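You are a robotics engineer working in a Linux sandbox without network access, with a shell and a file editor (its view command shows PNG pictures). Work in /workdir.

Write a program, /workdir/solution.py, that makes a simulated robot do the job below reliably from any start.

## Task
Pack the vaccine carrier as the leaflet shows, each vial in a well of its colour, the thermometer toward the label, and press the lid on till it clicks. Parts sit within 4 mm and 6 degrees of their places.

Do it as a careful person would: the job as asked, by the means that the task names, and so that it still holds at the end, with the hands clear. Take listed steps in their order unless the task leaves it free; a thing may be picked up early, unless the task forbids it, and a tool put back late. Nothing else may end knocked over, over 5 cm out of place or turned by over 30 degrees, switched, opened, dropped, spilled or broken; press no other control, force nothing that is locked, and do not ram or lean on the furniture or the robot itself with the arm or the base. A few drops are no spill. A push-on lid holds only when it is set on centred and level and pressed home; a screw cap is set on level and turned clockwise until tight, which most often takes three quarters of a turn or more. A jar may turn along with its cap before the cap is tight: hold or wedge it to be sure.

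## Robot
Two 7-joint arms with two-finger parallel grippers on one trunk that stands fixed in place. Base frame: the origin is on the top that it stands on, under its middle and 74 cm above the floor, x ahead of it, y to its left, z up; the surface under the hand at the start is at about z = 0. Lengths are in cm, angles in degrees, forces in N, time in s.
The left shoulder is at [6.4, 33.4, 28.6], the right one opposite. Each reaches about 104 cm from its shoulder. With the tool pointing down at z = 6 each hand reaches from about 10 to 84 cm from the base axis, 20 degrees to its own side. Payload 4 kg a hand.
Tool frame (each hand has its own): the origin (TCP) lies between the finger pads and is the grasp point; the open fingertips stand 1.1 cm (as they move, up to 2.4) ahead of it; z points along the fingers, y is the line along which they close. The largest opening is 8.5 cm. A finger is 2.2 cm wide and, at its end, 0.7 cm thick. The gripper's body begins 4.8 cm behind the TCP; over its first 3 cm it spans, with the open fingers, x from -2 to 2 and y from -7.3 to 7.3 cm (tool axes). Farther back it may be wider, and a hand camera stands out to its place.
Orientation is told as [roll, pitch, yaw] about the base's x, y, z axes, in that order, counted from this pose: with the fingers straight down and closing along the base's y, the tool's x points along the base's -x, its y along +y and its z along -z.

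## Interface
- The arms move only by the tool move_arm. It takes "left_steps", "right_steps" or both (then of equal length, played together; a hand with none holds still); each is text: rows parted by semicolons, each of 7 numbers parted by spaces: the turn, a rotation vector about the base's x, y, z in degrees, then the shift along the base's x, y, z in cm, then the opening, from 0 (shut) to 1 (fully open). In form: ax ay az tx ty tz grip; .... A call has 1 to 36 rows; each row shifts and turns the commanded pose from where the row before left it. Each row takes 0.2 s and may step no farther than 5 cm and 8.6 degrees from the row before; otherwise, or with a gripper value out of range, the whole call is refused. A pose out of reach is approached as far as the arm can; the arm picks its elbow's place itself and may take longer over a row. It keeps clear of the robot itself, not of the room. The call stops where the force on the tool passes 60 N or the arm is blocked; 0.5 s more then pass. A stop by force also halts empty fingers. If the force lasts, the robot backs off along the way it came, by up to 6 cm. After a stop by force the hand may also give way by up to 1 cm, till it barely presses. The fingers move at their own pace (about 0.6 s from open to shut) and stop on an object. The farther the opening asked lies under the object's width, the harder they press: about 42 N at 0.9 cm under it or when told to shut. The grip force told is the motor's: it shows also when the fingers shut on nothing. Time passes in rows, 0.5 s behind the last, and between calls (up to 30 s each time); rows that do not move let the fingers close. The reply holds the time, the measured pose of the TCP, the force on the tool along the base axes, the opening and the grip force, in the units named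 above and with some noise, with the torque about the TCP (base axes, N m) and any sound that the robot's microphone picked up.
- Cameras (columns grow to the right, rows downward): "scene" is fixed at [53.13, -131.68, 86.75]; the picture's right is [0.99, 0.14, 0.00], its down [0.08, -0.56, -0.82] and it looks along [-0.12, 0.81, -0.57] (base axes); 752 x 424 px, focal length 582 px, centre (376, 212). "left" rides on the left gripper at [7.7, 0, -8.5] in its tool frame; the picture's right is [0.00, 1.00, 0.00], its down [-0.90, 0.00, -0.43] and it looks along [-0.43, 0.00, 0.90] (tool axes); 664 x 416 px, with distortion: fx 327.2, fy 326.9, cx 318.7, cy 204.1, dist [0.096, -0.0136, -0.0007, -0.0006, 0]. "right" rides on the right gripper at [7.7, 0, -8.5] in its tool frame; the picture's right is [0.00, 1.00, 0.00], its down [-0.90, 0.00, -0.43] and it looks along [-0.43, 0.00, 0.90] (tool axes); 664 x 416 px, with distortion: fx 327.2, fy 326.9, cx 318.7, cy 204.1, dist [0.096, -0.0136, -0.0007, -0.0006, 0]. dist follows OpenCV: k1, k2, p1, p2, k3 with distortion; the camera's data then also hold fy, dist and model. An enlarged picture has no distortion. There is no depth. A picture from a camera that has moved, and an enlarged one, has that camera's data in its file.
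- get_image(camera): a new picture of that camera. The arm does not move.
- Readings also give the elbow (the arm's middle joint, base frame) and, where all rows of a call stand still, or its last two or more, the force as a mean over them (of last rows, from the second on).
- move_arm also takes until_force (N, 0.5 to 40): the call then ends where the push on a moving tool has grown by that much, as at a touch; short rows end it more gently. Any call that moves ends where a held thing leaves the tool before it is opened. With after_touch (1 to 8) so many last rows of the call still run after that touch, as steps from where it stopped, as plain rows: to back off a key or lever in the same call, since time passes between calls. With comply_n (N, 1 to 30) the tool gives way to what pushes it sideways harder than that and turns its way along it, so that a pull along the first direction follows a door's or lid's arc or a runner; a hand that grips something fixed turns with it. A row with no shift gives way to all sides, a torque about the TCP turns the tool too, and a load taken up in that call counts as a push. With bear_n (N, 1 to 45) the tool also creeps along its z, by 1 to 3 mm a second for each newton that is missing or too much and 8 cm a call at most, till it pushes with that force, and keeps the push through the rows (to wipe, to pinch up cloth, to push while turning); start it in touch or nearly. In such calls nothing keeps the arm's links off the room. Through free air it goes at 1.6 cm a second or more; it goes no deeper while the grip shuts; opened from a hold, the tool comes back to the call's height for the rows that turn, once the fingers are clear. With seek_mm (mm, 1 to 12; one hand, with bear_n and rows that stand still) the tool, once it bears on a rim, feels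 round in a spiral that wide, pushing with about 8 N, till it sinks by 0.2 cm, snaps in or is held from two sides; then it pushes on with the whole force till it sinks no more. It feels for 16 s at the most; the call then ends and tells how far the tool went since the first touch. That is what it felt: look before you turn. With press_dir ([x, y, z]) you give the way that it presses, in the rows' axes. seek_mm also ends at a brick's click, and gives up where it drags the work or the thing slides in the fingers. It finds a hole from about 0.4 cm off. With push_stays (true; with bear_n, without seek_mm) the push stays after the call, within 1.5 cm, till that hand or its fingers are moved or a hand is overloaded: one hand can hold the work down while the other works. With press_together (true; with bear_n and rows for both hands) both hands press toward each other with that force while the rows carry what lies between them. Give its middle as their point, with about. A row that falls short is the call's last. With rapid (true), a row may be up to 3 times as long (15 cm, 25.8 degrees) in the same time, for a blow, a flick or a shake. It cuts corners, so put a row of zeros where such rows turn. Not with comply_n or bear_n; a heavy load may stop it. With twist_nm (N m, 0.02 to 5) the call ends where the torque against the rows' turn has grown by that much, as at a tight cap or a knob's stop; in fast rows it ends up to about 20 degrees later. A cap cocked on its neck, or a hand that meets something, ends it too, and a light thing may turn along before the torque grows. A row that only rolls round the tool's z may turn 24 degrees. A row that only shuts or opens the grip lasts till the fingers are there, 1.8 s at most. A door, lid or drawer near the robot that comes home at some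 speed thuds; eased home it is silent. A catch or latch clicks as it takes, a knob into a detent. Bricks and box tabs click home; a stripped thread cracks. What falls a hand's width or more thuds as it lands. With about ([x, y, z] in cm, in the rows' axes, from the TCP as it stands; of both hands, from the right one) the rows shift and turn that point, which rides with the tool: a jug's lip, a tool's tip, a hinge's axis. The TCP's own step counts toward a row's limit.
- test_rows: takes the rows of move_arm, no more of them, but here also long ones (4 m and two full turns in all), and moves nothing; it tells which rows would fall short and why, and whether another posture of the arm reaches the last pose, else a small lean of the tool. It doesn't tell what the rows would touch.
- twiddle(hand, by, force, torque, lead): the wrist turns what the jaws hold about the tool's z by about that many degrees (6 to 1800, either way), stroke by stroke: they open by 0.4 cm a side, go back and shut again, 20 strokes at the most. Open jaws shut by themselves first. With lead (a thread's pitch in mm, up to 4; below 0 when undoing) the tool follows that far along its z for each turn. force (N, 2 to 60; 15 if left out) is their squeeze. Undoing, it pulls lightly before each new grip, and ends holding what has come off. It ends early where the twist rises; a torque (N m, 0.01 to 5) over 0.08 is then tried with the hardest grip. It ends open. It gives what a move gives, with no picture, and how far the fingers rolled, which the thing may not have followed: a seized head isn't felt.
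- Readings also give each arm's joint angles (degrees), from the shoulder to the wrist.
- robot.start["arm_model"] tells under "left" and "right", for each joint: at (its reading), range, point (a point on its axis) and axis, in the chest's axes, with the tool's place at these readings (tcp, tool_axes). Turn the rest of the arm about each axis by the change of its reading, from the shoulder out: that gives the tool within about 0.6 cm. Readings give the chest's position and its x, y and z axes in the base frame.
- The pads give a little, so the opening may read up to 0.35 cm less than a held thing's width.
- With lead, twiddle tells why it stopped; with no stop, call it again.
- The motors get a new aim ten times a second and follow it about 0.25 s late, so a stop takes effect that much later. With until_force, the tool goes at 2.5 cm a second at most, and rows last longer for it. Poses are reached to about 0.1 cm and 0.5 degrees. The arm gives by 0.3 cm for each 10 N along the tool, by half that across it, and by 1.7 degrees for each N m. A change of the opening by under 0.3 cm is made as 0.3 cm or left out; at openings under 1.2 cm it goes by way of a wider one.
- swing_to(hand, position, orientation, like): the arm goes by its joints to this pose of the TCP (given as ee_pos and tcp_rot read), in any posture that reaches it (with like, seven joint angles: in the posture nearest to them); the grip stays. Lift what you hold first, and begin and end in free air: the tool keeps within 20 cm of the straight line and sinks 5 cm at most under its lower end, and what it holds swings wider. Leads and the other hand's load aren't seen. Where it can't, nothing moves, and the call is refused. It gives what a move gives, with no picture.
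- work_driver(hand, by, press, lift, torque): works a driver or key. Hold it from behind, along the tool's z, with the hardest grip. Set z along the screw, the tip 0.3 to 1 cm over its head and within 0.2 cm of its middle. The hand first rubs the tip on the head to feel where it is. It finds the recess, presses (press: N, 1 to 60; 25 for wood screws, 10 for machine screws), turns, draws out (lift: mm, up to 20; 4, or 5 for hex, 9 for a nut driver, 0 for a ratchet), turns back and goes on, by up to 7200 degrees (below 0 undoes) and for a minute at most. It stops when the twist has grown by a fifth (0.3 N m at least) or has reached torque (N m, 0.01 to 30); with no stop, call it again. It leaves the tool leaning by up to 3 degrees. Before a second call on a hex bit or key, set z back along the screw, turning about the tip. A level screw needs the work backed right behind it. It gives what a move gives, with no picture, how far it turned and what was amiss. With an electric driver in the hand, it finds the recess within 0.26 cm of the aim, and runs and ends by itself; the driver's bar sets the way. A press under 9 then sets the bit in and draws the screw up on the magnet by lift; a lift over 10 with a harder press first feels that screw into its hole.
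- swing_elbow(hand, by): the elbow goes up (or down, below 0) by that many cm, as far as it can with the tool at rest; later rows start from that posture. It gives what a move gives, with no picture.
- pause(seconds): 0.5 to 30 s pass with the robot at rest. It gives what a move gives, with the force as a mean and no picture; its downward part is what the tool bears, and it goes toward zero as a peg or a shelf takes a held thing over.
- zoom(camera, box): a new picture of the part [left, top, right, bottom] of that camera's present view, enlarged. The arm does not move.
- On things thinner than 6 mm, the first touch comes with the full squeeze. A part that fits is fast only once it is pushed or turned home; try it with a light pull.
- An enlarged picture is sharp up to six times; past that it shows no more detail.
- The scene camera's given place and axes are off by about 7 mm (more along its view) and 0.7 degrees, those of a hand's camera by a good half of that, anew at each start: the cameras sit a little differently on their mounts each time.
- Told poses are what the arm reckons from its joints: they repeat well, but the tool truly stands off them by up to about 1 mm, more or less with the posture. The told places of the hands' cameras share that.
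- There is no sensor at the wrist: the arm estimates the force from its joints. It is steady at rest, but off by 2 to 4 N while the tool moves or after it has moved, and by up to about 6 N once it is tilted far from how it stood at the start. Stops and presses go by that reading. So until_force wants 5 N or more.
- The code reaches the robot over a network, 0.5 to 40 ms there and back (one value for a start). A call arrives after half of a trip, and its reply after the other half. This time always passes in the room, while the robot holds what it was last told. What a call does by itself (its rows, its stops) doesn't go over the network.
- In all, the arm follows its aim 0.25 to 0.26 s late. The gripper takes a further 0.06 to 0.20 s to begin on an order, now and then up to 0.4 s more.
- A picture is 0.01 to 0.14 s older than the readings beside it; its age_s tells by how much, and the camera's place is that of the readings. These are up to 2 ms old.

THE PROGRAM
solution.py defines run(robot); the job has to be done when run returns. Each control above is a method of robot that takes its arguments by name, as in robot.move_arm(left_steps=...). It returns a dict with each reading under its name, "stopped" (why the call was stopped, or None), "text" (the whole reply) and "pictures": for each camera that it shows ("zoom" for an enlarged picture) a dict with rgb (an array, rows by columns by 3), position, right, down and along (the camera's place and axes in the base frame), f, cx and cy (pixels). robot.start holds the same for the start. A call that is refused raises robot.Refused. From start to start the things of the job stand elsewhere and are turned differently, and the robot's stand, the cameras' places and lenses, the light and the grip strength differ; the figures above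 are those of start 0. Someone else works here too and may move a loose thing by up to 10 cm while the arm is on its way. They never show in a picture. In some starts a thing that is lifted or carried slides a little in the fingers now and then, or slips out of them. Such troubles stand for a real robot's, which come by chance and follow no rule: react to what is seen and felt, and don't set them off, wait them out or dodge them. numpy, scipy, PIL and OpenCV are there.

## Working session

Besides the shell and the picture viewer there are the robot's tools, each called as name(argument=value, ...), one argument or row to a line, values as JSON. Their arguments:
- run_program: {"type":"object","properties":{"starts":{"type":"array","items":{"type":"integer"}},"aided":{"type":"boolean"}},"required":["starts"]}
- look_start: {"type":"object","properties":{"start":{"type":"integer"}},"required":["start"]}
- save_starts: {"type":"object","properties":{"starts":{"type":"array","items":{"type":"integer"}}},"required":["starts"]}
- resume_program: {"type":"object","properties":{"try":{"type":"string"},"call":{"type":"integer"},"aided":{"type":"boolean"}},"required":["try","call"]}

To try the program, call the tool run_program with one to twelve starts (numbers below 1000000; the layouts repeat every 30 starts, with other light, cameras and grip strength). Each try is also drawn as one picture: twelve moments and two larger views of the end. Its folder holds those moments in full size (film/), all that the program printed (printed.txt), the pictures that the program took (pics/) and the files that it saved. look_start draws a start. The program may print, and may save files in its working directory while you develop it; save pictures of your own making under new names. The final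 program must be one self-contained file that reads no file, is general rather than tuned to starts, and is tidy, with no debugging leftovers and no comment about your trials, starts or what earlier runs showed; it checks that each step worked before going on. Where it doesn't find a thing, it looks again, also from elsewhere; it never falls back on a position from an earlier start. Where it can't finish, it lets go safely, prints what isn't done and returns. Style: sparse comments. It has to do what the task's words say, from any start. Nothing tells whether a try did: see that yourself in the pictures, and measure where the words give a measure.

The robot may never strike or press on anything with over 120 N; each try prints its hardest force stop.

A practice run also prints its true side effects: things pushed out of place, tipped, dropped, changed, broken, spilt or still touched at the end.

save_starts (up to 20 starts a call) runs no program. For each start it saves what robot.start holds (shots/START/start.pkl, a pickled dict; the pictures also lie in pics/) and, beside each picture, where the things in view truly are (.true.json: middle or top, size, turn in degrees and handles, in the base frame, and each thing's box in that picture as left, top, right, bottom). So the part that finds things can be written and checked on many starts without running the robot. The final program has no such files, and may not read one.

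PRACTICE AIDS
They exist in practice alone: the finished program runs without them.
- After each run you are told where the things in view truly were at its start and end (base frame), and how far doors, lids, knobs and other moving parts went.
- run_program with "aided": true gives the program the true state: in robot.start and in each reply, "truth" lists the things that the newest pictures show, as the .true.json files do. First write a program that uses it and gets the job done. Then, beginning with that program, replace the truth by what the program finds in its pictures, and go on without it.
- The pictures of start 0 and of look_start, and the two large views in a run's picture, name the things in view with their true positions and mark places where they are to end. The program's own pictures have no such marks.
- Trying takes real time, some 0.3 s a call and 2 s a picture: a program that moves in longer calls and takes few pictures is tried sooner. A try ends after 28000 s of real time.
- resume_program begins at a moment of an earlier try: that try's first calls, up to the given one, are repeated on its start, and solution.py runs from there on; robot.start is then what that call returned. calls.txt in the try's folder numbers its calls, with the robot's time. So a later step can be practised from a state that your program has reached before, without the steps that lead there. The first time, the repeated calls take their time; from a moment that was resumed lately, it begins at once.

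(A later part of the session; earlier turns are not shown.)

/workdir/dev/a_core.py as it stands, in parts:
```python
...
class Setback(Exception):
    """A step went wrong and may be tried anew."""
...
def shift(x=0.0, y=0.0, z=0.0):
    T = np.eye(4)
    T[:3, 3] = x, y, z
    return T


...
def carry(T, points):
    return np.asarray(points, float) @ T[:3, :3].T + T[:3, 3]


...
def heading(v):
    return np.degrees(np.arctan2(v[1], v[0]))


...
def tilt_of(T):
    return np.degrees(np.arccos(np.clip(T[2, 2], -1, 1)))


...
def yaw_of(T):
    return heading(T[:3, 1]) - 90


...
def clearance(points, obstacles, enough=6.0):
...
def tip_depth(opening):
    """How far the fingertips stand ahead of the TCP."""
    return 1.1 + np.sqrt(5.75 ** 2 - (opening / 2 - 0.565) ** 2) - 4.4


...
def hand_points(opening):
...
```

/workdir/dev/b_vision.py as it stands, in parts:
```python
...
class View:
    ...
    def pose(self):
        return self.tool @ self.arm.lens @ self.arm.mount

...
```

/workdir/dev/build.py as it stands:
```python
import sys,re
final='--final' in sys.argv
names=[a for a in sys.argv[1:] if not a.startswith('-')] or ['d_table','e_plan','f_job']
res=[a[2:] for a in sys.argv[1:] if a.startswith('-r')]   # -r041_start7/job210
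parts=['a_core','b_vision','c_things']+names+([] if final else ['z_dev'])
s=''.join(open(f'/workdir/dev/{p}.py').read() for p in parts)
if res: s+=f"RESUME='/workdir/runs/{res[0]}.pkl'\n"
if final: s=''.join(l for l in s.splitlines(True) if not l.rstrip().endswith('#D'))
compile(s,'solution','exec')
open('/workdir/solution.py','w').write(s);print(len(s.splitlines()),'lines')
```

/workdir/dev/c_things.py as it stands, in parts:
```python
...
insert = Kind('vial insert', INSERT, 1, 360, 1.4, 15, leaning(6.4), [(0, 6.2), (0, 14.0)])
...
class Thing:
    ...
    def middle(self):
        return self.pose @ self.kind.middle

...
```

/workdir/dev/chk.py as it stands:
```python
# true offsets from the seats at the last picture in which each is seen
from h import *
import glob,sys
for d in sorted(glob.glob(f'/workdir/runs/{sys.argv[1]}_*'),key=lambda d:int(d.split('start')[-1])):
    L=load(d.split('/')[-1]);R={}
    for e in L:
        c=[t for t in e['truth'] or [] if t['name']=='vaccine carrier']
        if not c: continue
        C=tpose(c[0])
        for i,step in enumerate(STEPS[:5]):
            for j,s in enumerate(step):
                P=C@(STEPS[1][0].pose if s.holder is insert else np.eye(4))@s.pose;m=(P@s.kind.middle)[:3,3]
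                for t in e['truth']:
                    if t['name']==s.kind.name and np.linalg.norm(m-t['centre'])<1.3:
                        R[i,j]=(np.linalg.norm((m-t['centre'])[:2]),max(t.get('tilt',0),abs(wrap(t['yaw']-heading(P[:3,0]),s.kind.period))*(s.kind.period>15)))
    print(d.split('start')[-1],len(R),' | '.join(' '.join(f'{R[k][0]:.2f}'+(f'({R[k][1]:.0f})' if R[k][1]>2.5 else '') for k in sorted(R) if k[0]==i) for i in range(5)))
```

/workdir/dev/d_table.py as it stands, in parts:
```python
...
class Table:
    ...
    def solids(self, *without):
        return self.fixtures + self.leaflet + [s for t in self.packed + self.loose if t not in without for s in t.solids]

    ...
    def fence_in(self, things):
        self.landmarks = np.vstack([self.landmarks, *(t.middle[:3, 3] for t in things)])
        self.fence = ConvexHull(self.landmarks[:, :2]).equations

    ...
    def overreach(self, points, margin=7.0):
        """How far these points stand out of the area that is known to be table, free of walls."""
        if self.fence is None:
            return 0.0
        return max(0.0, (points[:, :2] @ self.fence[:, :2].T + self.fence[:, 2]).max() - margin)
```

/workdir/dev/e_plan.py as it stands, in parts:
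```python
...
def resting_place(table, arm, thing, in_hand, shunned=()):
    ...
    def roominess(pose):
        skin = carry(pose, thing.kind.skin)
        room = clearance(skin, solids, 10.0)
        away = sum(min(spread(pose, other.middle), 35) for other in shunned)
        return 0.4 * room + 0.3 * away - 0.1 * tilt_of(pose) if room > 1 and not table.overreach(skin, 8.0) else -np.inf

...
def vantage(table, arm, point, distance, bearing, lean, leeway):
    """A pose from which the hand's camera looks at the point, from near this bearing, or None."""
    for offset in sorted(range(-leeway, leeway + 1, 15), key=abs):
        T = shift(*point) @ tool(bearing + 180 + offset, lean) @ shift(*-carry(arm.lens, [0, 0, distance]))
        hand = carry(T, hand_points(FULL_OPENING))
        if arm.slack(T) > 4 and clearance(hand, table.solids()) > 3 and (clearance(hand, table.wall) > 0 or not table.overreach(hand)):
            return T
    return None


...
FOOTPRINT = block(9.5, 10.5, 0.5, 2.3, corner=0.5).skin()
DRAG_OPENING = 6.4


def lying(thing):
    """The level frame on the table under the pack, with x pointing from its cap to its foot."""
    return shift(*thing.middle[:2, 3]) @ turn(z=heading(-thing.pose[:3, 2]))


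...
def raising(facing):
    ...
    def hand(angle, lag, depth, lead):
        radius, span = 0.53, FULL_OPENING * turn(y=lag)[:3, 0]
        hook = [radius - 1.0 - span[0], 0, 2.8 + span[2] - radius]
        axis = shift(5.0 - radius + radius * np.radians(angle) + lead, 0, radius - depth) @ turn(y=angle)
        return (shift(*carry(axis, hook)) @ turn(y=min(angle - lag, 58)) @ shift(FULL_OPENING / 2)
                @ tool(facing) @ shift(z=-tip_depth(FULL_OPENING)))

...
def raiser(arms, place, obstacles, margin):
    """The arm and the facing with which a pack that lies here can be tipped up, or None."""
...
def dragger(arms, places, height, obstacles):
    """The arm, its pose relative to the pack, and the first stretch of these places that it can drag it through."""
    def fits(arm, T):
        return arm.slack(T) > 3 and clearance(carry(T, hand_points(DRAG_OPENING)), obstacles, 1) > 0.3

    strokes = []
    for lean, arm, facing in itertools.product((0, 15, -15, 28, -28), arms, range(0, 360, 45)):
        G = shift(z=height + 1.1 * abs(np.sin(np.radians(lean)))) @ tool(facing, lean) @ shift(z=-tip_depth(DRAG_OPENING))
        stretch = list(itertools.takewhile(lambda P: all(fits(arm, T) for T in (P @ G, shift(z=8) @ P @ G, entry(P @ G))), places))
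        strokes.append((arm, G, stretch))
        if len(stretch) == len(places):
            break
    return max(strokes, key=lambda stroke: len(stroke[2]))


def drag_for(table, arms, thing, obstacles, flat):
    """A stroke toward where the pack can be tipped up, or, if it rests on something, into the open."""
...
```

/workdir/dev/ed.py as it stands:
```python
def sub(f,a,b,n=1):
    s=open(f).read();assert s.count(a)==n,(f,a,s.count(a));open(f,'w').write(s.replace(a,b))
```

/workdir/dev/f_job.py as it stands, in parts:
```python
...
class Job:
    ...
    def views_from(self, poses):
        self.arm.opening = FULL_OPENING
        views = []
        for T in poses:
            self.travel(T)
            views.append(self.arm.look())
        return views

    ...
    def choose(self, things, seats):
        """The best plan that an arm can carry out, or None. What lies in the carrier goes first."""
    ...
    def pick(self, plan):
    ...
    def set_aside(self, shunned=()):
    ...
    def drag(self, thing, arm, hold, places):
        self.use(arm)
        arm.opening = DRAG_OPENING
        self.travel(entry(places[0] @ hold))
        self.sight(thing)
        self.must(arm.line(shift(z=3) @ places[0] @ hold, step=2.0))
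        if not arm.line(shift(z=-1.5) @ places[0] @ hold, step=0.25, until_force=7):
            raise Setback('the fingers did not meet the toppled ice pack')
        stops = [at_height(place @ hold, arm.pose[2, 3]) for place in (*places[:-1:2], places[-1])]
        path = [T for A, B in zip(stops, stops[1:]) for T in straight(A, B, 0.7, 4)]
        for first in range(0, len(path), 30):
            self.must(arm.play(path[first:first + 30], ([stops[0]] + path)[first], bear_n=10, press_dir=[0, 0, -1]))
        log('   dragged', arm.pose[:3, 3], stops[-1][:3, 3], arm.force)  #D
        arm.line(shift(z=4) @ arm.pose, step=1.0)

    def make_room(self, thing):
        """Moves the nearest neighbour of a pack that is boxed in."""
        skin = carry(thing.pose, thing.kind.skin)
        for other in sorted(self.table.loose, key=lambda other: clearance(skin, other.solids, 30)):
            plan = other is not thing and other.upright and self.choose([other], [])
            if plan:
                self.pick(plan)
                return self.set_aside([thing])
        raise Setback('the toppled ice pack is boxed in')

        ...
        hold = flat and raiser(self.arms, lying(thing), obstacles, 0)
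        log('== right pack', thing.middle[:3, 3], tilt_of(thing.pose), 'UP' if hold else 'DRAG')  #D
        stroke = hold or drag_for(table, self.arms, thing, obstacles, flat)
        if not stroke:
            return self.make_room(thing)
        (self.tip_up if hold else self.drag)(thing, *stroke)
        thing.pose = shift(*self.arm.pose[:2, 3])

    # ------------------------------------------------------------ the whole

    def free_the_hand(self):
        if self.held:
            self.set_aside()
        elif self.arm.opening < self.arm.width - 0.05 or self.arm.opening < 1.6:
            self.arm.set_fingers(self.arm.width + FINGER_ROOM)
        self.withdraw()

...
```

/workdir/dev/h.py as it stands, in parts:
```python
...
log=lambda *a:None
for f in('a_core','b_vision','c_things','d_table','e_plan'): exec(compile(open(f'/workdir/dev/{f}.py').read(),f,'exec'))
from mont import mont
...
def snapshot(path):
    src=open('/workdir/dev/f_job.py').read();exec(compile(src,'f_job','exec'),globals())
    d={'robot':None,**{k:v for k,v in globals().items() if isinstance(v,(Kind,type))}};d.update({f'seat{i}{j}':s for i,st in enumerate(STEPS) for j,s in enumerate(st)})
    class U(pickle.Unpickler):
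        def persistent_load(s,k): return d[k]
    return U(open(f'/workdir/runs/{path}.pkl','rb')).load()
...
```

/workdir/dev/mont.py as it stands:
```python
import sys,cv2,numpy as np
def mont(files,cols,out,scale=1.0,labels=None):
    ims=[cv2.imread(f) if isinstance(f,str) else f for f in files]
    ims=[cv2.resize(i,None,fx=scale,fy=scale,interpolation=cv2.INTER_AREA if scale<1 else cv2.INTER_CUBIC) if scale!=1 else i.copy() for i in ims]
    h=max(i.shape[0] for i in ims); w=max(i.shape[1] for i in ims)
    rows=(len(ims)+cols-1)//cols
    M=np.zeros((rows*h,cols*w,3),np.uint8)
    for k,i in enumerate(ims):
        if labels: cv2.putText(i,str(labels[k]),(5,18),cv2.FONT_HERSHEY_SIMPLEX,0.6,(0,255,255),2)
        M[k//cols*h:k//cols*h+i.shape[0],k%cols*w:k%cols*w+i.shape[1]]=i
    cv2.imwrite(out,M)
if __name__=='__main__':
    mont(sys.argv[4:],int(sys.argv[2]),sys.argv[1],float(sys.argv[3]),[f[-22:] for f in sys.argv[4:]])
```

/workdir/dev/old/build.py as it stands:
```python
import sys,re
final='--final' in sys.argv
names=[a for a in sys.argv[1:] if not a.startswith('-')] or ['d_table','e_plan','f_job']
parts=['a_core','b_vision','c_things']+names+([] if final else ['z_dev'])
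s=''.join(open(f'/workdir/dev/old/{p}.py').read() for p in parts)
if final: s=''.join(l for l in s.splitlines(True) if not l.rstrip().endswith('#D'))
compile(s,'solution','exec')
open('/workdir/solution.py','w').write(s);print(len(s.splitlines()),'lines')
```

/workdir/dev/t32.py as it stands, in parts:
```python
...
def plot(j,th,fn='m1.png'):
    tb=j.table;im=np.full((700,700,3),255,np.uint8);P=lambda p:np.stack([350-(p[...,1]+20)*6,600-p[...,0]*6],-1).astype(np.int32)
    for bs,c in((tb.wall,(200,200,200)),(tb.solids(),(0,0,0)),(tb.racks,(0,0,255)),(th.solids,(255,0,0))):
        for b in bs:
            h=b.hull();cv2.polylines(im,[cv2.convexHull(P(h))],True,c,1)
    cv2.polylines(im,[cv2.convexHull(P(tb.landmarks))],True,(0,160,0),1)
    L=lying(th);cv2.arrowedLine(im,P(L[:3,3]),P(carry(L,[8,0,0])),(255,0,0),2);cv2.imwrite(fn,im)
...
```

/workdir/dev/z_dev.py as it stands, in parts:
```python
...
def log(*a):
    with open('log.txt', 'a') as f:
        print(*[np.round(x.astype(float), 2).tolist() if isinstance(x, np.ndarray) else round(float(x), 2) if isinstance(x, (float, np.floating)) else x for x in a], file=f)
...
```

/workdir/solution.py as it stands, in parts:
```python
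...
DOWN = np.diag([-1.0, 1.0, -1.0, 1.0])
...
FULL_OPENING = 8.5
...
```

```bash
cd /workdir/dev; cat t9.py; cat > /tmp/e2.py <<'EOF'
import sys; sys.path.insert(0,'/workdir/dev')
from ed import sub
f='e_plan.py'
sub(f,"return 0.4 * room + 0.3 * away - 0.1 * tilt_of(pose) if room > 1 and not table.overreach(skin, 8.0) else -np.inf",
      "return 0.4 * room + 0.3 * away - 0.1 * tilt_of(pose) - 0.3 * table.overreach(skin) if room > 1 else -np.inf")
EOF
python3 /tmp/e2.py; (python3 t45.py 5 9 > /tmp/o1 2>&1 &); python3 t45.py 19 22 24; cat /tmp/o1
```

```text
from lay2 import *
import sys,time
KN={'ice pack':ice_pack,'vial insert':insert,'vaccine vial':vaccine,'diluent vial':diluent,'thermometer':thermometer,'foam pad':foam,'carrier lid':lid}
def world(s):
    st=layout(s);S=pickle.load(open(f'/workdir/shots/{s}/start.pkl','rb'));R=types.SimpleNamespace(start=S);arms=[Arm(R,'right'),Arm(R,'left')];tb=Table(arms)
    C=tpose([t for t in st if t['name']=='vaccine carrier'][0]);tb.packed=[Thing(carrier,C)]
    tb.loose=[Thing(KN[t['name']],tpose(t)) for t in st if t['name'] in KN]
    lf=[tpose(t) for t in st if t['name']=='leaflet'];lf=lf[0] if lf else C@shift(32,29)@turn(z=-6)
    F=lf@shift(y=-9.6)@turn(x=-28);tb.leaflet=[block(44.6,3,0,32,y=1.5).moved(F)]
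    tb.landmarks=np.vstack([tb.landmarks,carry(F,[[-20,0,29],[10,0,29]]),*(t.pose[:3,3] for t in tb.loose)]);tb.fence=ConvexHull(tb.landmarks[:,:2]).equations
    return tb,arms,C
if __name__=='__main__':
  for s in (map(int,sys.argv[1:]) if sys.argv[1:] else range(30)):
    tb,arms,C=world(s);arms=arms[:int(os.environ.get('ARMS',2))];out=[];t0=time.time();wall=99;at={a:a.polar(-55 if a.side=='left' else -10,36,36) for a in arms}
    for step in STEPS:
        seats=list(step);n=0
        while seats:
            things=[t for t in tb.loose if t.kind in {x.kind for x in seats}]
            if not things:
                for x in seats: tb.packed.append(Thing(x.kind,tb.place_of(x)))
                break
            W=plans(tb,arms,things,seats)
            if not W:
                out.append(f'NONE {things[0].kind.name} {things[0].pose[:2,3]}')
                for x in seats: tb.packed.append(Thing(x.kind,tb.place_of(x)))
                break
            p=W[0];k=p.thing.kind;a=p.arm;tb.loose.remove(p.thing);p.goal=tb.place_of(p.seat)@p.in_seat if p.seat else resting_place(tb,a,p.thing,inv(p.grasp));tb.loose.append(p.thing);old=shift(*p.thing.pose[:2,3]);P,Q=p.thing.pose@p.grasp,shift(z=p.grip.short)@p.goal@p.grasp
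            room=clearance(carry(P,hand_points(k.width+1.6)),tb.solids(p.thing));sl=min(a.slack(P),a.slack(Q))
            pts=hand_points(k.width+1.6);w1=way(tb,a,at[a],entry(P),pts);tb.loose.remove(p.thing)
            pts2=np.vstack([pts,carry(inv(p.grasp),k.skin)]);w2=way(tb,a,entry(P),entry(Q),pts2);at[a]=entry(Q)
            if w1 is None or w2 is None: out.append(f'NOWAY {w1 is None} {w2 is None}');w1=w1 or [P];w2=w2 or [P]
            tr=min([clearance(carry(T,pts),tb.solids()) for T in w1]+[clearance(carry(T,pts2),tb.solids()) for T in w2]);ws=min(a.slack(T) for T in w1+w2)
            wall=min(wall,44-max([carry(inv(C)@T,pts)[:,1].max() for T in w1]+[carry(inv(C)@T,pts2)[:,1].max() for T in w2]))
            if a.side=='left' or room<1 or tr<1.5 or ws<0 or p.grip.aside or abs(p.grip.lean)>28 or not p.seat: out.append(f"{k.name[:4]}:{a.side[0]} l{p.grip.lean} a{p.grip.aside:.0f} r{room:.1f} s{sl:.0f} t{tr:.1f} w{ws:.0f}"+('' if p.seat else f' STAGE{p.goal[:2,3].round()}'))
            elif k.period==15: out.append(f'{p.grip.lean:.0f}')
            p.thing.pose=p.goal
            if p.seat: seats.remove(p.seat);tb.packed.append(p.thing);tb.vacated+=[old]*(k is not ice_pack)
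            else: tb.loose.append(p.thing);p.thing.regripped=True
    print(s,f'{time.time()-t0:.0f}s wall {wall:.1f} |',' | '.join(out),flush=True)
19 [60.  4.] -1 [lid 5][vacc 23][vial 3][vacc 68][dilu 17][dilu 9][ther 5][foam 5]STUCK 26s
22 [49.  0.] -1 [lid 14]r13,UPl 6s
24 [58.  4.] 1 [lid 6][dilu 43][ther 10][vacc 54][foam 3][vial 7][vacc 9][dilu 5]STUCK 44s
24 [58.  4.] -1 [lid 6][dilu 43][ther 10][vial 4][vacc 54][vacc 28][dilu 7][foam 3]STUCK 88s
5 [48.  2.] 1 [dilu 29][lid 4][vial 11][dilu 64][foam 8][ther 63][vacc 8][vacc 0]STUCK 28s
5 [48.  2.] -1 [lid 18]r10,UPr 34s
9 [50. -1.] 1 [vacc 40][lid 11]r8,UPr 13s
9 [50. -1.] -1 [lid 13]r9,UPr 22s
```

```bash
cd /workdir/dev; python3 -c "
from mont import mont
mont(['/tmp/p19_-1.png','/tmp/p24_1.png','/tmp/p24_-1.png','/tmp/p5_1.png'],2,'m1.png',.7)"
```

```text
(no output)
```

View /workdir/dev/m1.png

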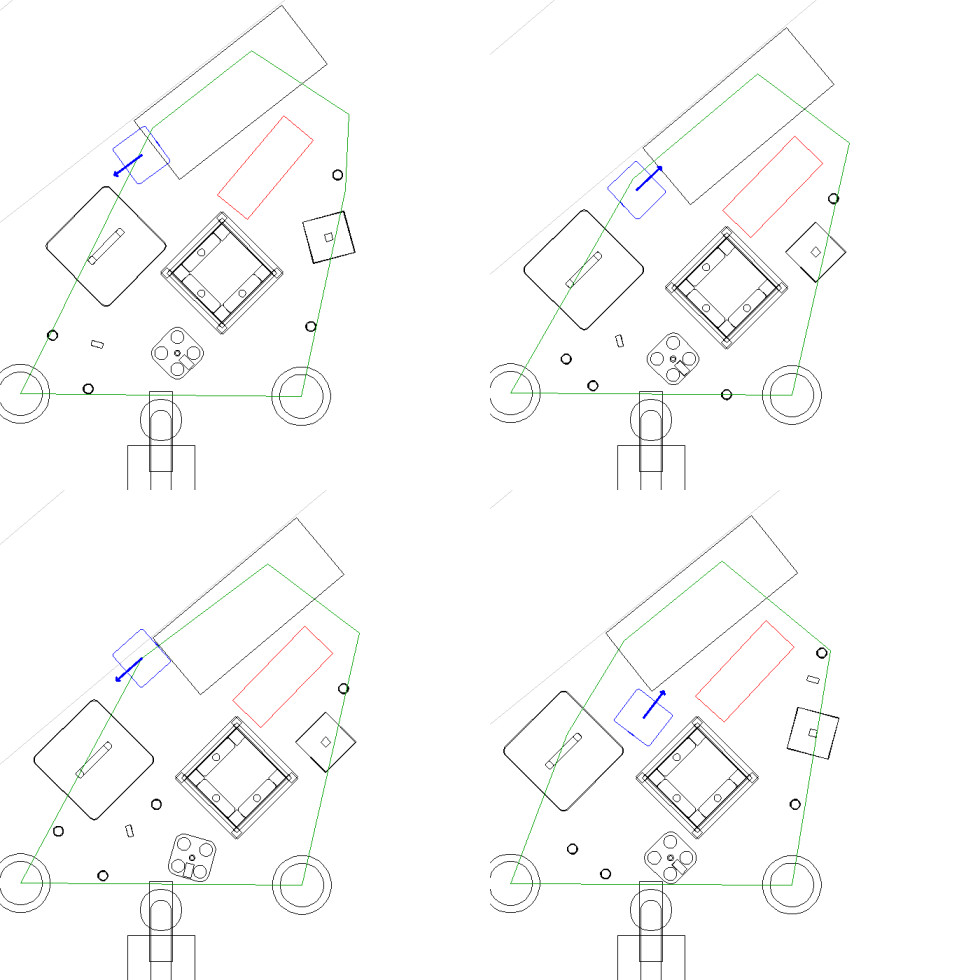

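```bash
cd /workdir/dev; python3 - <<'EOF'
s=open('f_job.py').read()
a=s.index("    def make_room(self, thing):");b=s.index("    # ------------------------------------------------------------ the whole")
s=s[:a]+'''    def stroke_for(self, thing, *without):
        """The next stroke toward standing the pack up if these other things were gone, or None."""
        table = self.table
        obstacles, flat = table.solids(thing, *without) + table.racks + table.wall, thing.middle[2, 3] < 1.9
        hold = flat and raiser(self.arms, lying(thing), obstacles, 0)
        if hold:
            return partial(self.tip_up, thing, *hold)
        hold = drag_for(table, self.arms, thing, obstacles, flat)
        return hold and partial(self.drag, thing, *hold)

    def make_room(self, thing):
        """Moves a neighbour of a pack that is boxed in, best one that frees it."""
        skin = carry(thing.pose, thing.kind.skin)
        others = sorted((t for t in self.table.loose if t.on_table), key=lambda other: clearance(skin, other.solids, 30))[:3]
        for other in sorted(others, key=lambda other: not self.stroke_for(thing, other)):
            plan = self.choose([other], [])
            if plan:
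                self.pick(plan)
                return self.set_aside([thing])
        raise Setback('the toppled ice pack is boxed in')

    def right_pack(self, thing):
        self.table.fence_in([thing])
        stroke = self.stroke_for(thing)
        log('== right pack', thing.middle[:3, 3], tilt_of(thing.pose), stroke and stroke.func.__name__)  #D
        if stroke:
            stroke()
            thing.pose = shift(*self.arm.pose[:2, 3])
        else:
            self.make_room(thing)

'''+s[b:]
open('f_job.py','w').write(s)
EOF
python3 build.py -r046_start35/job293
```

```text
1788 lines
```

resume_program(
  try="046_start35",
  call=293,
  aided=true,
)

```text
start 35: the program ran to its end; ended at 1606 s after 449 calls; force stops 0; side effects: none; picture: runs/047_start35/film.png
truly, at the start (base frame, cm): ice pack middle [50.2, -16.2, 5.2], turned 47.0 degrees; ice pack middle [47.5, 2.0, 4.8], turned 58.0 degrees; ice pack middle [59.0, -24.4, 5.2], turned 47.0 degrees; ice pack middle [61.7, -42.8, 4.8], turned -7.0 degrees; vial insert middle [20.1, 2.9, 3.6], turned -38.0 degrees; vaccine vial middle [8.6, 10.8, 2.5], turned 79.0 degrees; vaccine vial middle [26.4, -26.0, 2.5], turned 136.0 degrees; diluent vial middle [24.7, 12.0, 2.5], turned -164.0 degrees; diluent vial middle [38.3, 2.2, 2.5], turned 162.0 degrees; thermometer middle [11.9, 6.9, 3.4], turned 9.0 degrees; foam pad middle [47.3, -32.6, 1.7], turned -160.0 degrees; carrier lid middle [41.9, 20.0, 4.6], turned -55.0 degrees; leaflet middle [73.6, -11.6, 13.3], turned -51.0 degrees; ice pack rack middle [56.8, -22.4, 1.3], turned -43.0 degrees; vaccine carrier middle [31.5, -11.0, 4.9], turned -45.0 degrees
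truly, at the end (base frame, cm): ice pack middle [36.3, -6.0, 6.8], turned 135.0 degrees; ice pack middle [26.7, -6.1, 6.8], turned 45.0 degrees; ice pack middle [36.4, -15.8, 6.8], turned 45.0 degrees; ice pack middle [26.6, -15.8, 6.8], turned 135.0 degrees; vial insert middle [31.6, -11.0, 5.6], turned -44.0 degrees; vaccine vial middle [31.6, -7.1, 4.9], turned 16.0 degrees; vaccine vial middle [27.8, -11.0, 4.9], turned -87.0 degrees; diluent vial middle [35.5, -11.0, 4.9], turned 80.0 degrees; diluent vial middle [31.6, -14.8, 4.9], turned -152.0 degrees; thermometer middle [29.4, -13.2, 5.8], turned 47.0 degrees; foam pad middle [31.4, -11.0, 11.4], turned -135.0 degrees; carrier lid middle [31.5, -11.0, 13.3], turned 135.0 degrees; vaccine carrier middle [31.5, -11.0, 4.9], turned -45.0 degrees; ice pack rack middle [56.8, -22.4, 1.3], turned -43.0 degrees
Setback: no ice pack is to be seen.
Setback: an ice pack lay on its side.
Setback: an ice pack lay on its side.
Setback: an ice pack lay on its side.
Setback: an ice pack lay on its side.
The carrier is packed and its lid has clicked shut.
```

```bash
cd /workdir/dev; grep -n "== \|SETBACK\|aside\|dragged" /workdir/runs/047_start35/log.txt | head -30; python3 chk.py 047; python3 build.py -rfresh167
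```

```text
2:SETBACK no ice pack is to be seen
38:== right pack [50.24, 4.61, 1.52] 90.44 None
39:== plan lid [41.83, 20.05, 0.17] right 0.23 0 lean 0.0 0.0 tilt 0.0 STAGE
47:   aside [22.94, 27.14, -0.0] 0.0
50:SETBACK an ice pack lay on its side
86:== right pack [50.21, 4.58, 1.48] 89.77 drag
89:   dragged [47.73, 8.75, 4.5] [47.71, 8.61, 4.56] [-2.0, 1.4, 9.2]
90:SETBACK an ice pack lay on its side
129:== right pack [48.1, 8.59, 1.44] 90.18 drag
132:   dragged [48.35, 8.67, 4.52] [48.1, 8.59, 4.56] [-2.2, 0.6, 10.8]
133:SETBACK an ice pack lay on its side
169:== right pack [48.4, 8.67, 1.46] 90.17 tip_up
172:SETBACK an ice pack lay on its side
196:== plan ice pack [41.45, 10.07, 0.17] right 5.45 0 lean 0 0.0 tilt 0.0 
212:== plan vial insert [20.16, 2.89, 0.01] right 6.3 0 lean 0 0.0 tilt 0.0 
228:== plan diluent vial [24.64, 12.01, 0.02] right 4.02 0 lean 27 0.0 tilt 0.0 
245:== plan diluent vial [38.23, 2.14, -0.07] right 3.77 0 lean -19 0.0 tilt 0.0 
262:== plan vaccine vial [8.44, 10.86, -0.32] right 3.61 0 lean 27 0.0 tilt 0.0 
279:== plan vaccine vial [26.45, -26.13, -0.12] left 0.55 0 lean 10 0.0 tilt 0.0 
297:== plan thermometer [11.81, 6.85, -0.21] right 5.63 0 lean 0 0.0 tilt 0.0 
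315:== plan foam pad [47.36, -32.6, 0.29] right 6.35 0 lean 15 0.0 tilt 0.0 
336:== plan lid [22.98, 27.13, 0.03] right 6.33 0 lean 0.0 0.0 tilt 0.0 
35 11 0.16 0.07 0.07 0.07 | 0.10 | 0.12 0.13 0.10 0.18 | 0.09 | 0.10
1788 lines
```

resume_program(
  try="039_start5",
  call=167,
  aided=true,
)

```text
start 5: the program ran to its end; ended at 5612 s after 2060 calls; force stops 0; side effects: none; picture: runs/048_start5/film.png
truly, at the start (base frame, cm): ice pack middle [50.2, -16.2, 5.2], turned 47.0 degrees; ice pack middle [47.5, 2.0, 4.8], turned 58.0 degrees; ice pack middle [59.0, -24.4, 5.2], turned 47.0 degrees; ice pack middle [61.7, -42.8, 4.8], turned -7.0 degrees; vial insert middle [20.1, 2.9, 3.6], turned -38.0 degrees; vaccine vial middle [8.6, 10.8, 2.5], turned 79.0 degrees; vaccine vial middle [26.4, -26.0, 2.5], turned 136.0 degrees; diluent vial middle [24.7, 12.0, 2.5], turned -164.0 degrees; diluent vial middle [38.3, 2.2, 2.5], turned 162.0 degrees; thermometer middle [11.9, 6.9, 3.4], turned 9.0 degrees; foam pad middle [47.3, -32.6, 1.7], turned -160.0 degrees; carrier lid middle [41.9, 20.0, 4.6], turned -55.0 degrees; vaccine carrier middle [31.5, -11.0, 4.9], turned -45.0 degrees; leaflet middle [73.6, -11.6, 13.3], turned -51.0 degrees; ice pack rack middle [56.8, -22.4, 1.3], turned -43.0 degrees
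truly, at the end (base frame, cm): ice pack middle [36.3, -15.7, 6.8], turned -135.0 degrees; ice pack middle [36.3, -6.1, 6.8], turned 135.0 degrees; ice pack middle [26.6, -6.1, 6.8], turned -135.0 degrees; ice pack middle [26.6, -15.8, 6.8], turned 135.0 degrees; vial insert middle [31.5, -10.9, 5.6], turned -45.0 degrees; vaccine vial middle [27.7, -10.9, 4.9], turned 16.0 degrees; vaccine vial middle [31.5, -7.1, 4.9], turned -168.0 degrees; diluent vial middle [36.4, 5.9, 1.2], turned -122.0 degrees; diluent vial middle [35.4, -10.9, 4.9], turned -49.0 degrees; thermometer middle [31.6, -13.6, 4.8], turned 88.0 degrees; foam pad middle [47.3, -32.6, 1.7], turned -160.0 degrees; carrier lid middle [22.0, 23.0, 4.6], turned -15.0 degrees
Setback: an ice pack lay on its side.
Setback: the right arm was stopped: stopped in row 8 (right hand): the held thing left the tool; the commanded pose is now the measured one.
Setback: the lid slipped out of the fingers.
Setback: an ice pack lay on its side.
Setback: the right arm was stopped: stopped in row 17 (right hand): the held thing left the tool; the commanded pose is now the measured one.
Setback: an ice pack lay on its side.
Setback: an ice pack lay on its side.
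Setback: an ice pack lay on its side.
Setback: an ice pack lay on its side.
Setback: an ice pack lay on its side.
Setback: the diluent vial does not go into its place.
Setback: the foam pad is not where it was.
Setback: the diluent vial cannot be reached.
Setback: the diluent vial cannot be reached.
Setback: the diluent vial cannot be reached.
Setback: the diluent vial cannot be reached.
Setback: the diluent vial cannot be reached.
Setback: the diluent vial cannot be reached.
Setback: the diluent vial cannot be reached.
Setback: the diluent vial cannot be reached.
Setback: the diluent vial cannot be reached.
Setback: the diluent vial cannot be reached.
Setback: the diluent vial cannot be reached.
Setback: the diluent vial cannot be reached.
Setback: the diluent vial cannot be reached.
Giving up. Not packed: diluent vial, thermometer, foam pad, lid
```

```bash
cd /workdir/dev; grep -n "== \|SETBACK\|aside\|dragged\|dropped" /workdir/runs/048_start5/log.txt | cut -c1-150 | head -50; grep -n "stock" /workdir/runs/048_start5/log.txt | tail -1;  grep -n "stock" /workdir/runs/048_start5/log.txt | head -1
```

```text
90:== plan ice pack [59.08, -24.52, 0.5] right 5.45 0 lean 0 0.0 tilt 0.0 
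106:== plan ice pack [47.76, 2.03, 0.17] right 5.28 0 lean 0 0.0 tilt 0.0 
122:== plan ice pack [61.43, -43.0, 0.11] right 4.99 0 lean 12 0.0 tilt 0.0 
139:SETBACK an ice pack lay on its side
213:== right pack [51.61, -19.37, 4.0] 90.23 drag
216:SETBACK the right arm was stopped: stopped in row 8 (right hand): the held thing left the tool; the commanded pose is now the measured one
285:== right pack [48.8, 2.97, 1.37] 90.17 None
286:== plan lid [42.0, 19.97, 0.0] right 0.23 0 lean 0.0 0.0 tilt 0.0 STAGE
294:   dropped at [41.98, 20.01, 18.63] 0.0 32.5
295:SETBACK the lid slipped out of the fingers
371:== right pack [48.8, 3.0, 1.36] 90.36 None
372:== plan lid [42.43, 20.55, 0.02] right 0.23 0 lean 0.0 0.0 tilt 0.0 STAGE
380:   aside [23.05, 22.92, -0.0] 0.0
383:SETBACK an ice pack lay on its side
451:== right pack [48.8, 2.99, 1.37] 90.33 drag
454:SETBACK the right arm was stopped: stopped in row 17 (right hand): the held thing left the tool; the commanded pose is now the measured one
527:== right pack [38.67, 18.17, 1.37] 90.2 drag
530:   dragged [41.51, 19.58, 4.32] [41.47, 19.24, 4.49] [-1.3, -1.3, 7.7]
531:SETBACK an ice pack lay on its side
600:== right pack [41.58, 19.28, 1.33] 90.24 drag
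603:   dragged [40.31, 18.87, 4.44] [40.3, 18.5, 4.45] [-2.2, -0.7, 9.9]
604:SETBACK an ice pack lay on its side
678:== right pack [40.57, 18.69, 1.36] 90.57 drag
681:   dragged [41.35, 20.33, 4.45] [41.24, 20.03, 4.46] [-1.8, -0.9, 10.2]
682:SETBACK an ice pack lay on its side
750:== right pack [41.37, 20.19, 1.38] 90.21 drag
753:   dragged [41.51, 21.79, 4.5] [41.37, 21.69, 4.45] [-0.8, -3.4, 13.1]
754:SETBACK an ice pack lay on its side
822:== right pack [41.63, 21.56, 1.34] 90.5 tip_up
826:SETBACK an ice pack lay on its side
890:== plan ice pack [42.92, 14.96, -0.0] right 5.45 0 lean 0 0.0 tilt 0.0 
906:== plan vial insert [20.15, 3.08, 0.05] right 6.3 0 lean 0 0.0 tilt 0.0 
976:== plan vaccine vial [8.61, 10.9, -0.01] right 3.74 0 lean -19 0.0 tilt 0.0 
993:== plan diluent vial [39.06, 1.07, -0.01] right 3.47 0 lean -19 0.0 tilt 0.0 
1037:SETBACK the diluent vial does not go into its place
1039:   aside [44.39, 18.64, -0.0] 0.0
1092:== plan diluent vial [44.45, 18.71, -0.03] right 4.81 0 lean 27 0.0 tilt 0.0 
1109:== plan vaccine vial [26.41, -25.98, 0.09] left -0.07 0 lean 10 0.0 tilt 0.0 
1115:SETBACK the foam pad is not where it was
1166:== plan vaccine vial [26.4, -26.0, 0.11] left -0.17 0 lean -10 0.0 tilt 0.0 
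1183:SETBACK the diluent vial cannot be reached
1228:SETBACK the diluent vial cannot be reached
1272:SETBACK the diluent vial cannot be reached
1319:SETBACK the diluent vial cannot be reached
1367:SETBACK the diluent vial cannot be reached
1412:SETBACK the diluent vial cannot be reached
1456:SETBACK the diluent vial cannot be reached
1507:SETBACK the diluent vial cannot be reached
1553:SETBACK the diluent vial cannot be reached
1598:SETBACK the diluent vial cannot be reached
1732:stock [('lid', 22.0, 23.1, 4.6, 0), ('foam', 47.3, -32.7, 1.7, 0), ('dilu', 36.5, 5.9, 1.1, 89)] 1 1
88:stock [('lid', 42.0, 20.0, 4.8, 0), ('ice ', 47.8, 2.0, 4.9, 0), ('ice ', 61.4, -43.0, 4.9, 0), ('ice ', 59.1, -24.5, 5.3, 0), ('ice ', 51.7, -19.4, 4.1, 90), ('vial', 20.2, 3.1, 3.7, 0), ('foam', 47.3, -32.7, 1.8, 0), ('vacc', 8.7, 10.9, 2.5, 0), ('vacc', 26.4, -26.0, 2.6, 0), ('dilu', 39.1, 1.1, 2.6, 0), ('dilu', 36.7, 6.3, 1.2, 89)] 1 0
```

View /workdir/runs/048_start5/film.png

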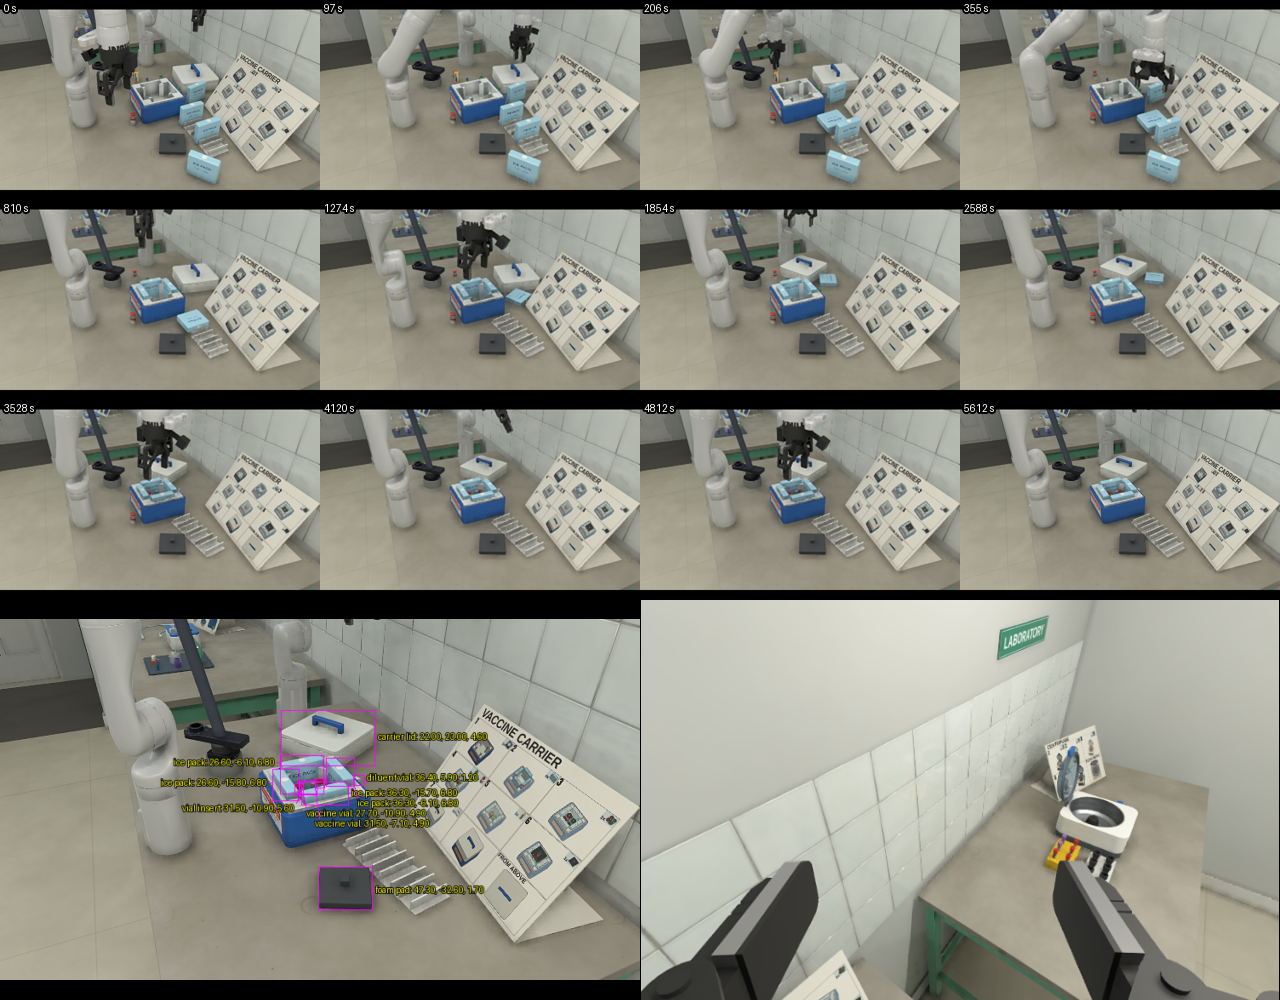

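```bash
cd /workdir/runs; for d in 019_* 04[0-8]_*; do grep -h -B0 "dropped at\|slipped out" $d/log.txt 2>/dev/null | paste - - | sed "s/^/$d /" | cut -c1-140; done; grep -n -A3 "== right pack" 048_start5/log.txt | grep -v "^--" | cut -c1-140 | tail -24
```

```text
019_start1    dropped at [31.3, -17.94, 14.58] []	SETBACK the foam pad slipped out of the fingers
019_start10    dropped at [39.75, -53.02, 20.08] [': thud\nstopped in row 7 (right hand): the held thing left the tool; the commanded pose i
019_start10 --	   dropped at [45.42, -55.92, 8.51] []
019_start10 SETBACK the foam pad slipped out of the fingers	
019_start19    dropped at [59.24, 3.62, 23.41] []	SETBACK the ice pack slipped out of the fingers
019_start24    dropped at [36.43, -22.81, 21.89] []	SETBACK the ice pack slipped out of the fingers
019_start3    dropped at [67.74, -38.99, 24.09] [': thud\nstopped in row 6 (right hand): the held thing left the tool; the commanded pose is
019_start3 --	   dropped at [62.5, -29.02, 19.85] []
019_start3 SETBACK the ice pack slipped out of the fingers	
019_start5    dropped at [47.5, 1.89, 19.6] []	SETBACK the ice pack slipped out of the fingers
019_start5 --	   dropped at [47.26, -32.64, 8.15] []
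019_start5 SETBACK the foam pad slipped out of the fingers	
042_start17    dropped at [30.19, -9.68, 16.15] 0.0 24.2	SETBACK the ice pack slipped out of the fingers
042_start17 --	   dropped at [24.98, -34.28, 24.01] 1.2 0.0
042_start17 SETBACK the foam pad slipped out of the fingers	
046_start30    dropped at [53.35, -27.28, 18.2] 0.0 19.3	SETBACK the ice pack slipped out of the fingers
046_start34    dropped at [50.0, -23.58, 18.09] 0.0 26.5	SETBACK the ice pack slipped out of the fingers
046_start34 --	   dropped at [31.56, -18.02, 20.56] 1.12 0.0
046_start34 SETBACK the foam pad slipped out of the fingers	
046_start35    dropped at [47.52, 2.08, 18.41] 0.0 26.0	SETBACK the ice pack slipped out of the fingers
046_start35 --	   dropped at [26.95, -15.93, 15.92] 0.0 25.7
046_start35 SETBACK the ice pack slipped out of the fingers	
048_start5    dropped at [41.98, 20.01, 18.63] 0.0 32.5	SETBACK the lid slipped out of the fingers
451:== right pack [48.8, 2.99, 1.37] 90.33 drag
452-  #178 sight cpu 748.93 call 678 [32.0, 38.0, -16.0]
453-   sight 0.02 0.0 0.98 [106.0] e[0.0,-0.09,-0.03,-0.1]
454-SETBACK the right arm was stopped: stopped in row 17 (right hand): the held thing left the tool; the commanded pose is now the measured 
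527:== right pack [38.67, 18.17, 1.37] 90.2 drag
528-  #210 sight cpu 905.59 call 761 [51.0, 46.0, -17.0]
529-   sight 0.04 0.06 0.97 [108.0] e[0.1,-0.04,-0.03,0.0]
530-   dragged [41.51, 19.58, 4.32] [41.47, 19.24, 4.49] [-1.3, -1.3, 7.7]
600:== right pack [41.58, 19.28, 1.33] 90.24 drag
601-  #239 sight cpu 1046.35 call 836 [50.0, 50.0, -17.0]
602-   sight 0.04 0.13 0.98 [107.0] e[0.1,-0.1,-0.07,0.0]
603-   dragged [40.31, 18.87, 4.44] [40.3, 18.5, 4.45] [-2.2, -0.7, 9.9]
678:== right pack [40.57, 18.69, 1.36] 90.57 drag
679-  #270 sight cpu 1181.25 call 918 [48.0, 50.0, -22.0]
680-   sight 0.09 0.08 0.96 [108.0] e[0.07,-0.02,-0.04,-0.6]
681-   dragged [41.35, 20.33, 4.45] [41.24, 20.03, 4.46] [-1.8, -0.9, 10.2]
750:== right pack [41.37, 20.19, 1.38] 90.21 drag
751-  #298 sight cpu 1313.51 call 991 [48.0, 52.0, -26.0]
752-   sight 0.07 0.04 0.96 [107.0] e[0.0,-0.11,-0.02,-0.3]
753-   dragged [41.51, 21.79, 4.5] [41.37, 21.69, 4.45] [-0.8, -3.4, 13.1]
822:== right pack [41.63, 21.56, 1.34] 90.5 tip_up
823-   way 1 1.21 [1.2]
824-  #326 sight cpu 1436.75 call 1064 [56.0, 60.0, -12.0]
825-   sight 0.02 0.04 1.0 [105.0] e[0.14,-0.05,-0.06,-0.1]
```

```bash
cd /workdir/dev; cat > t46.py <<'EOF'
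from t32 import *
import time
run=sys.argv[1]
fs=sorted(glob.glob(f'/workdir/runs/{run}/job*.pkl'),key=lambda f:int(f.split('job')[-1][:-4]))
n=0
for f in fs:
    j=snapshot(f[14:-4]);tb=j.table;th=[t for t in tb.loose if not t.upright and t.kind is ice_pack]
    if not th or len([t for t in tb.loose if t.kind is ice_pack])>1: continue
    th=th[0];tb.fence_in([th]);st=j.stroke_for(th);L=lying(th)
    print(f[-11:],L[:2,3].round(1),round(heading(L[:3,0])),st and st.func.__name__,end=' ')
    if st and st.func.__name__=='drag':
        _,a,G,P=st.args;print(a.side,len(P),P[-1][:2,3].round(1),round(heading(P[-1][:3,0])),'lean',round(tilt_of(G@DOWN)),'face',round(yaw_of(G)),'goal' if raiser(j.arms,P[-1],tb.solids(th)+tb.racks+tb.wall,0.3) else '',end='')
    print();plot(j,th,f'/tmp/q{n}.png');n+=1
EOF
python3 t46.py 048_start5; python3 t46.py 047_start35
```

```text
/job351.pkl [ 51.7 -19.4] 137 drag right 4 [ 53.7 -17.2] 122 lean 0 face 0 
/job423.pkl [ 51.6 -19.4] 137 drag right 31 [52.6  8.3] 122 lean 0 face 0 
/job497.pkl [48.8  3. ] 163 None 
/job589.pkl [48.8  3. ] 163 None 
/job672.pkl [48.8  3. ] 163 drag right 18 [40.9 18. ] -77 lean 0 face 45 goal
/job755.pkl [38.7 18.2] -159 drag right 8 [41.5 19.2] -84 lean 0 face 0 goal
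/job830.pkl [41.6 19.3] -149 drag right 7 [40.3 18.5] -74 lean 0 face 0 goal
/job912.pkl [40.6 18.7] -117 drag right 4 [41.2 20. ] -87 lean 0 face 0 goal
/job985.pkl [41.4 20.2] -90 drag right 3 [41.4 21.7] -75 lean 0 face 0 goal
job1058.pkl [41.6 21.6] -80 tip_up 
/job320.pkl [50.2  4.6] 140 None 
/job365.pkl [50.2  4.6] 140 drag right 6 [47.7  8.6] 170 lean 0 face -180 goal
/job401.pkl [48.1  8.6] 161 drag right 2 [48.1  8.6] 176 lean 0 face 45 goal
/job433.pkl [48.4  8.7] 168 tip_up 
```

```bash
cd /workdir/dev; cat > /tmp/e3.py <<'EOF'
import sys; sys.path.insert(0,'/workdir/dev')
from ed import sub
f='e_plan.py'
sub(f,"DRAG_OPENING = 6.4\n","")
sub(f,'''    """The arm, its pose relative to the pack, and the first stretch of these places that it can drag it through."""''',
'''    """The arm, its pose relative to the pack, and the first stretch of these places that it can drag it through.
    The open fingertips press on the pack's diagonal, far enough apart to turn it."""''')
sub(f,"hand_points(DRAG_OPENING)","hand_points(FULL_OPENING)")
sub(f,"arms, range(0, 360, 45)):","arms, range(45, 360, 90)):")
sub(f,"tip_depth(DRAG_OPENING)","tip_depth(FULL_OPENING)")
sub('f_job.py',"arm.opening = DRAG_OPENING","arm.opening = FULL_OPENING")
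sub('f_job.py',"bear_n=10","bear_n=14")
sub('build.py',"if final: s=","if '-s' in sys.argv: s+='def _stop(self,*a):\\n    for s in self.open_seats: s.clear()\\nJob.pack=_stop\\n'\nif final: s=")
EOF
python3 /tmp/e3.py; python3 t46.py 048_start5; python3 build.py -r048_start5/job672 -s
```

```text
/job351.pkl [ 51.7 -19.4] 137 drag right 4 [ 53.7 -17.2] 122 lean 0 face 45 
/job423.pkl [ 51.6 -19.4] 137 drag right 27 [49.6  5. ] 137 lean 0 face -225 
/job497.pkl [48.8  3. ] 163 None 
/job589.pkl [48.8  3. ] 163 None 
/job672.pkl [48.8  3. ] 163 drag right 18 [40.9 18. ] -77 lean 0 face 45 goal
/job755.pkl [38.7 18.2] -159 drag right 8 [41.5 19.2] -84 lean 0 face 45 goal
/job830.pkl [41.6 19.3] -149 drag right 7 [40.3 18.5] -74 lean 0 face 45 goal
/job912.pkl [40.6 18.7] -117 drag right 4 [41.2 20. ] -87 lean 0 face 45 goal
/job985.pkl [41.4 20.2] -90 drag right 3 [41.4 21.7] -75 lean 0 face 45 goal
job1058.pkl [41.6 21.6] -80 tip_up 
1791 lines
```

resume_program(
  try="048_start5",
  call=672,
  aided=true,
)

```text
start 5: the program ran to its end; ended at 2208 s after 216 calls; force stops 0; side effects: none; picture: runs/049_start5/film.png
truly, at the start (base frame, cm): ice pack middle [50.2, -16.2, 5.2], turned 47.0 degrees; ice pack middle [47.5, 2.0, 4.8], turned 58.0 degrees; ice pack middle [59.0, -24.4, 5.2], turned 47.0 degrees; ice pack middle [61.7, -42.8, 4.8], turned -7.0 degrees; vial insert middle [20.1, 2.9, 3.6], turned -38.0 degrees; vaccine vial middle [8.6, 10.8, 2.5], turned 79.0 degrees; vaccine vial middle [26.4, -26.0, 2.5], turned 136.0 degrees; diluent vial middle [24.7, 12.0, 2.5], turned -164.0 degrees; diluent vial middle [38.3, 2.2, 2.5], turned 162.0 degrees; thermometer middle [11.9, 6.9, 3.4], turned 9.0 degrees; foam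 pad middle [47.3, -32.6, 1.7], turned -160.0 degrees; carrier lid middle [41.9, 20.0, 4.6], turned -55.0 degrees; vaccine carrier middle [31.5, -11.0, 4.9], turned -45.0 degrees; leaflet middle [73.6, -11.6, 13.3], turned -51.0 degrees; ice pack rack middle [56.8, -22.4, 1.3], turned -43.0 degrees
truly, at the end (base frame, cm): ice pack middle [43.0, 12.1, 4.8], turned -166.0 degrees; ice pack middle [36.3, -6.1, 6.8], turned 135.0 degrees; ice pack middle [26.6, -6.1, 6.8], turned -135.0 degrees; ice pack middle [26.6, -15.8, 6.8], turned 135.0 degrees; vial insert middle [20.2, 3.1, 3.6], turned -38.0 degrees; vaccine vial middle [8.6, 10.8, 2.5], turned 79.0 degrees; vaccine vial middle [26.4, -26.0, 2.5], turned 136.0 degrees; diluent vial middle [36.4, 5.9, 1.2], turned -122.0 degrees; diluent vial middle [39.0, 1.1, 2.5], turned 176.0 degrees; thermometer middle [20.7, -1.0, 2.8], turned 102.0 degrees; foam pad middle [47.3, -32.6, 1.7], turned -160.0 degrees; carrier lid middle [22.4, 25.9, 4.6], turned -15.0 degrees
Setback: an ice pack lay on its side.
Setback: an ice pack lay on its side.
The carrier is packed and its lid has clicked shut.
```

```bash
cd /workdir/dev; mkdir -p bak3; cp a_core.py b_vision.py c_things.py d_table.py e_plan.py f_job.py z_dev.py bak3/; python3 build.py
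```

```text
1787 lines
```

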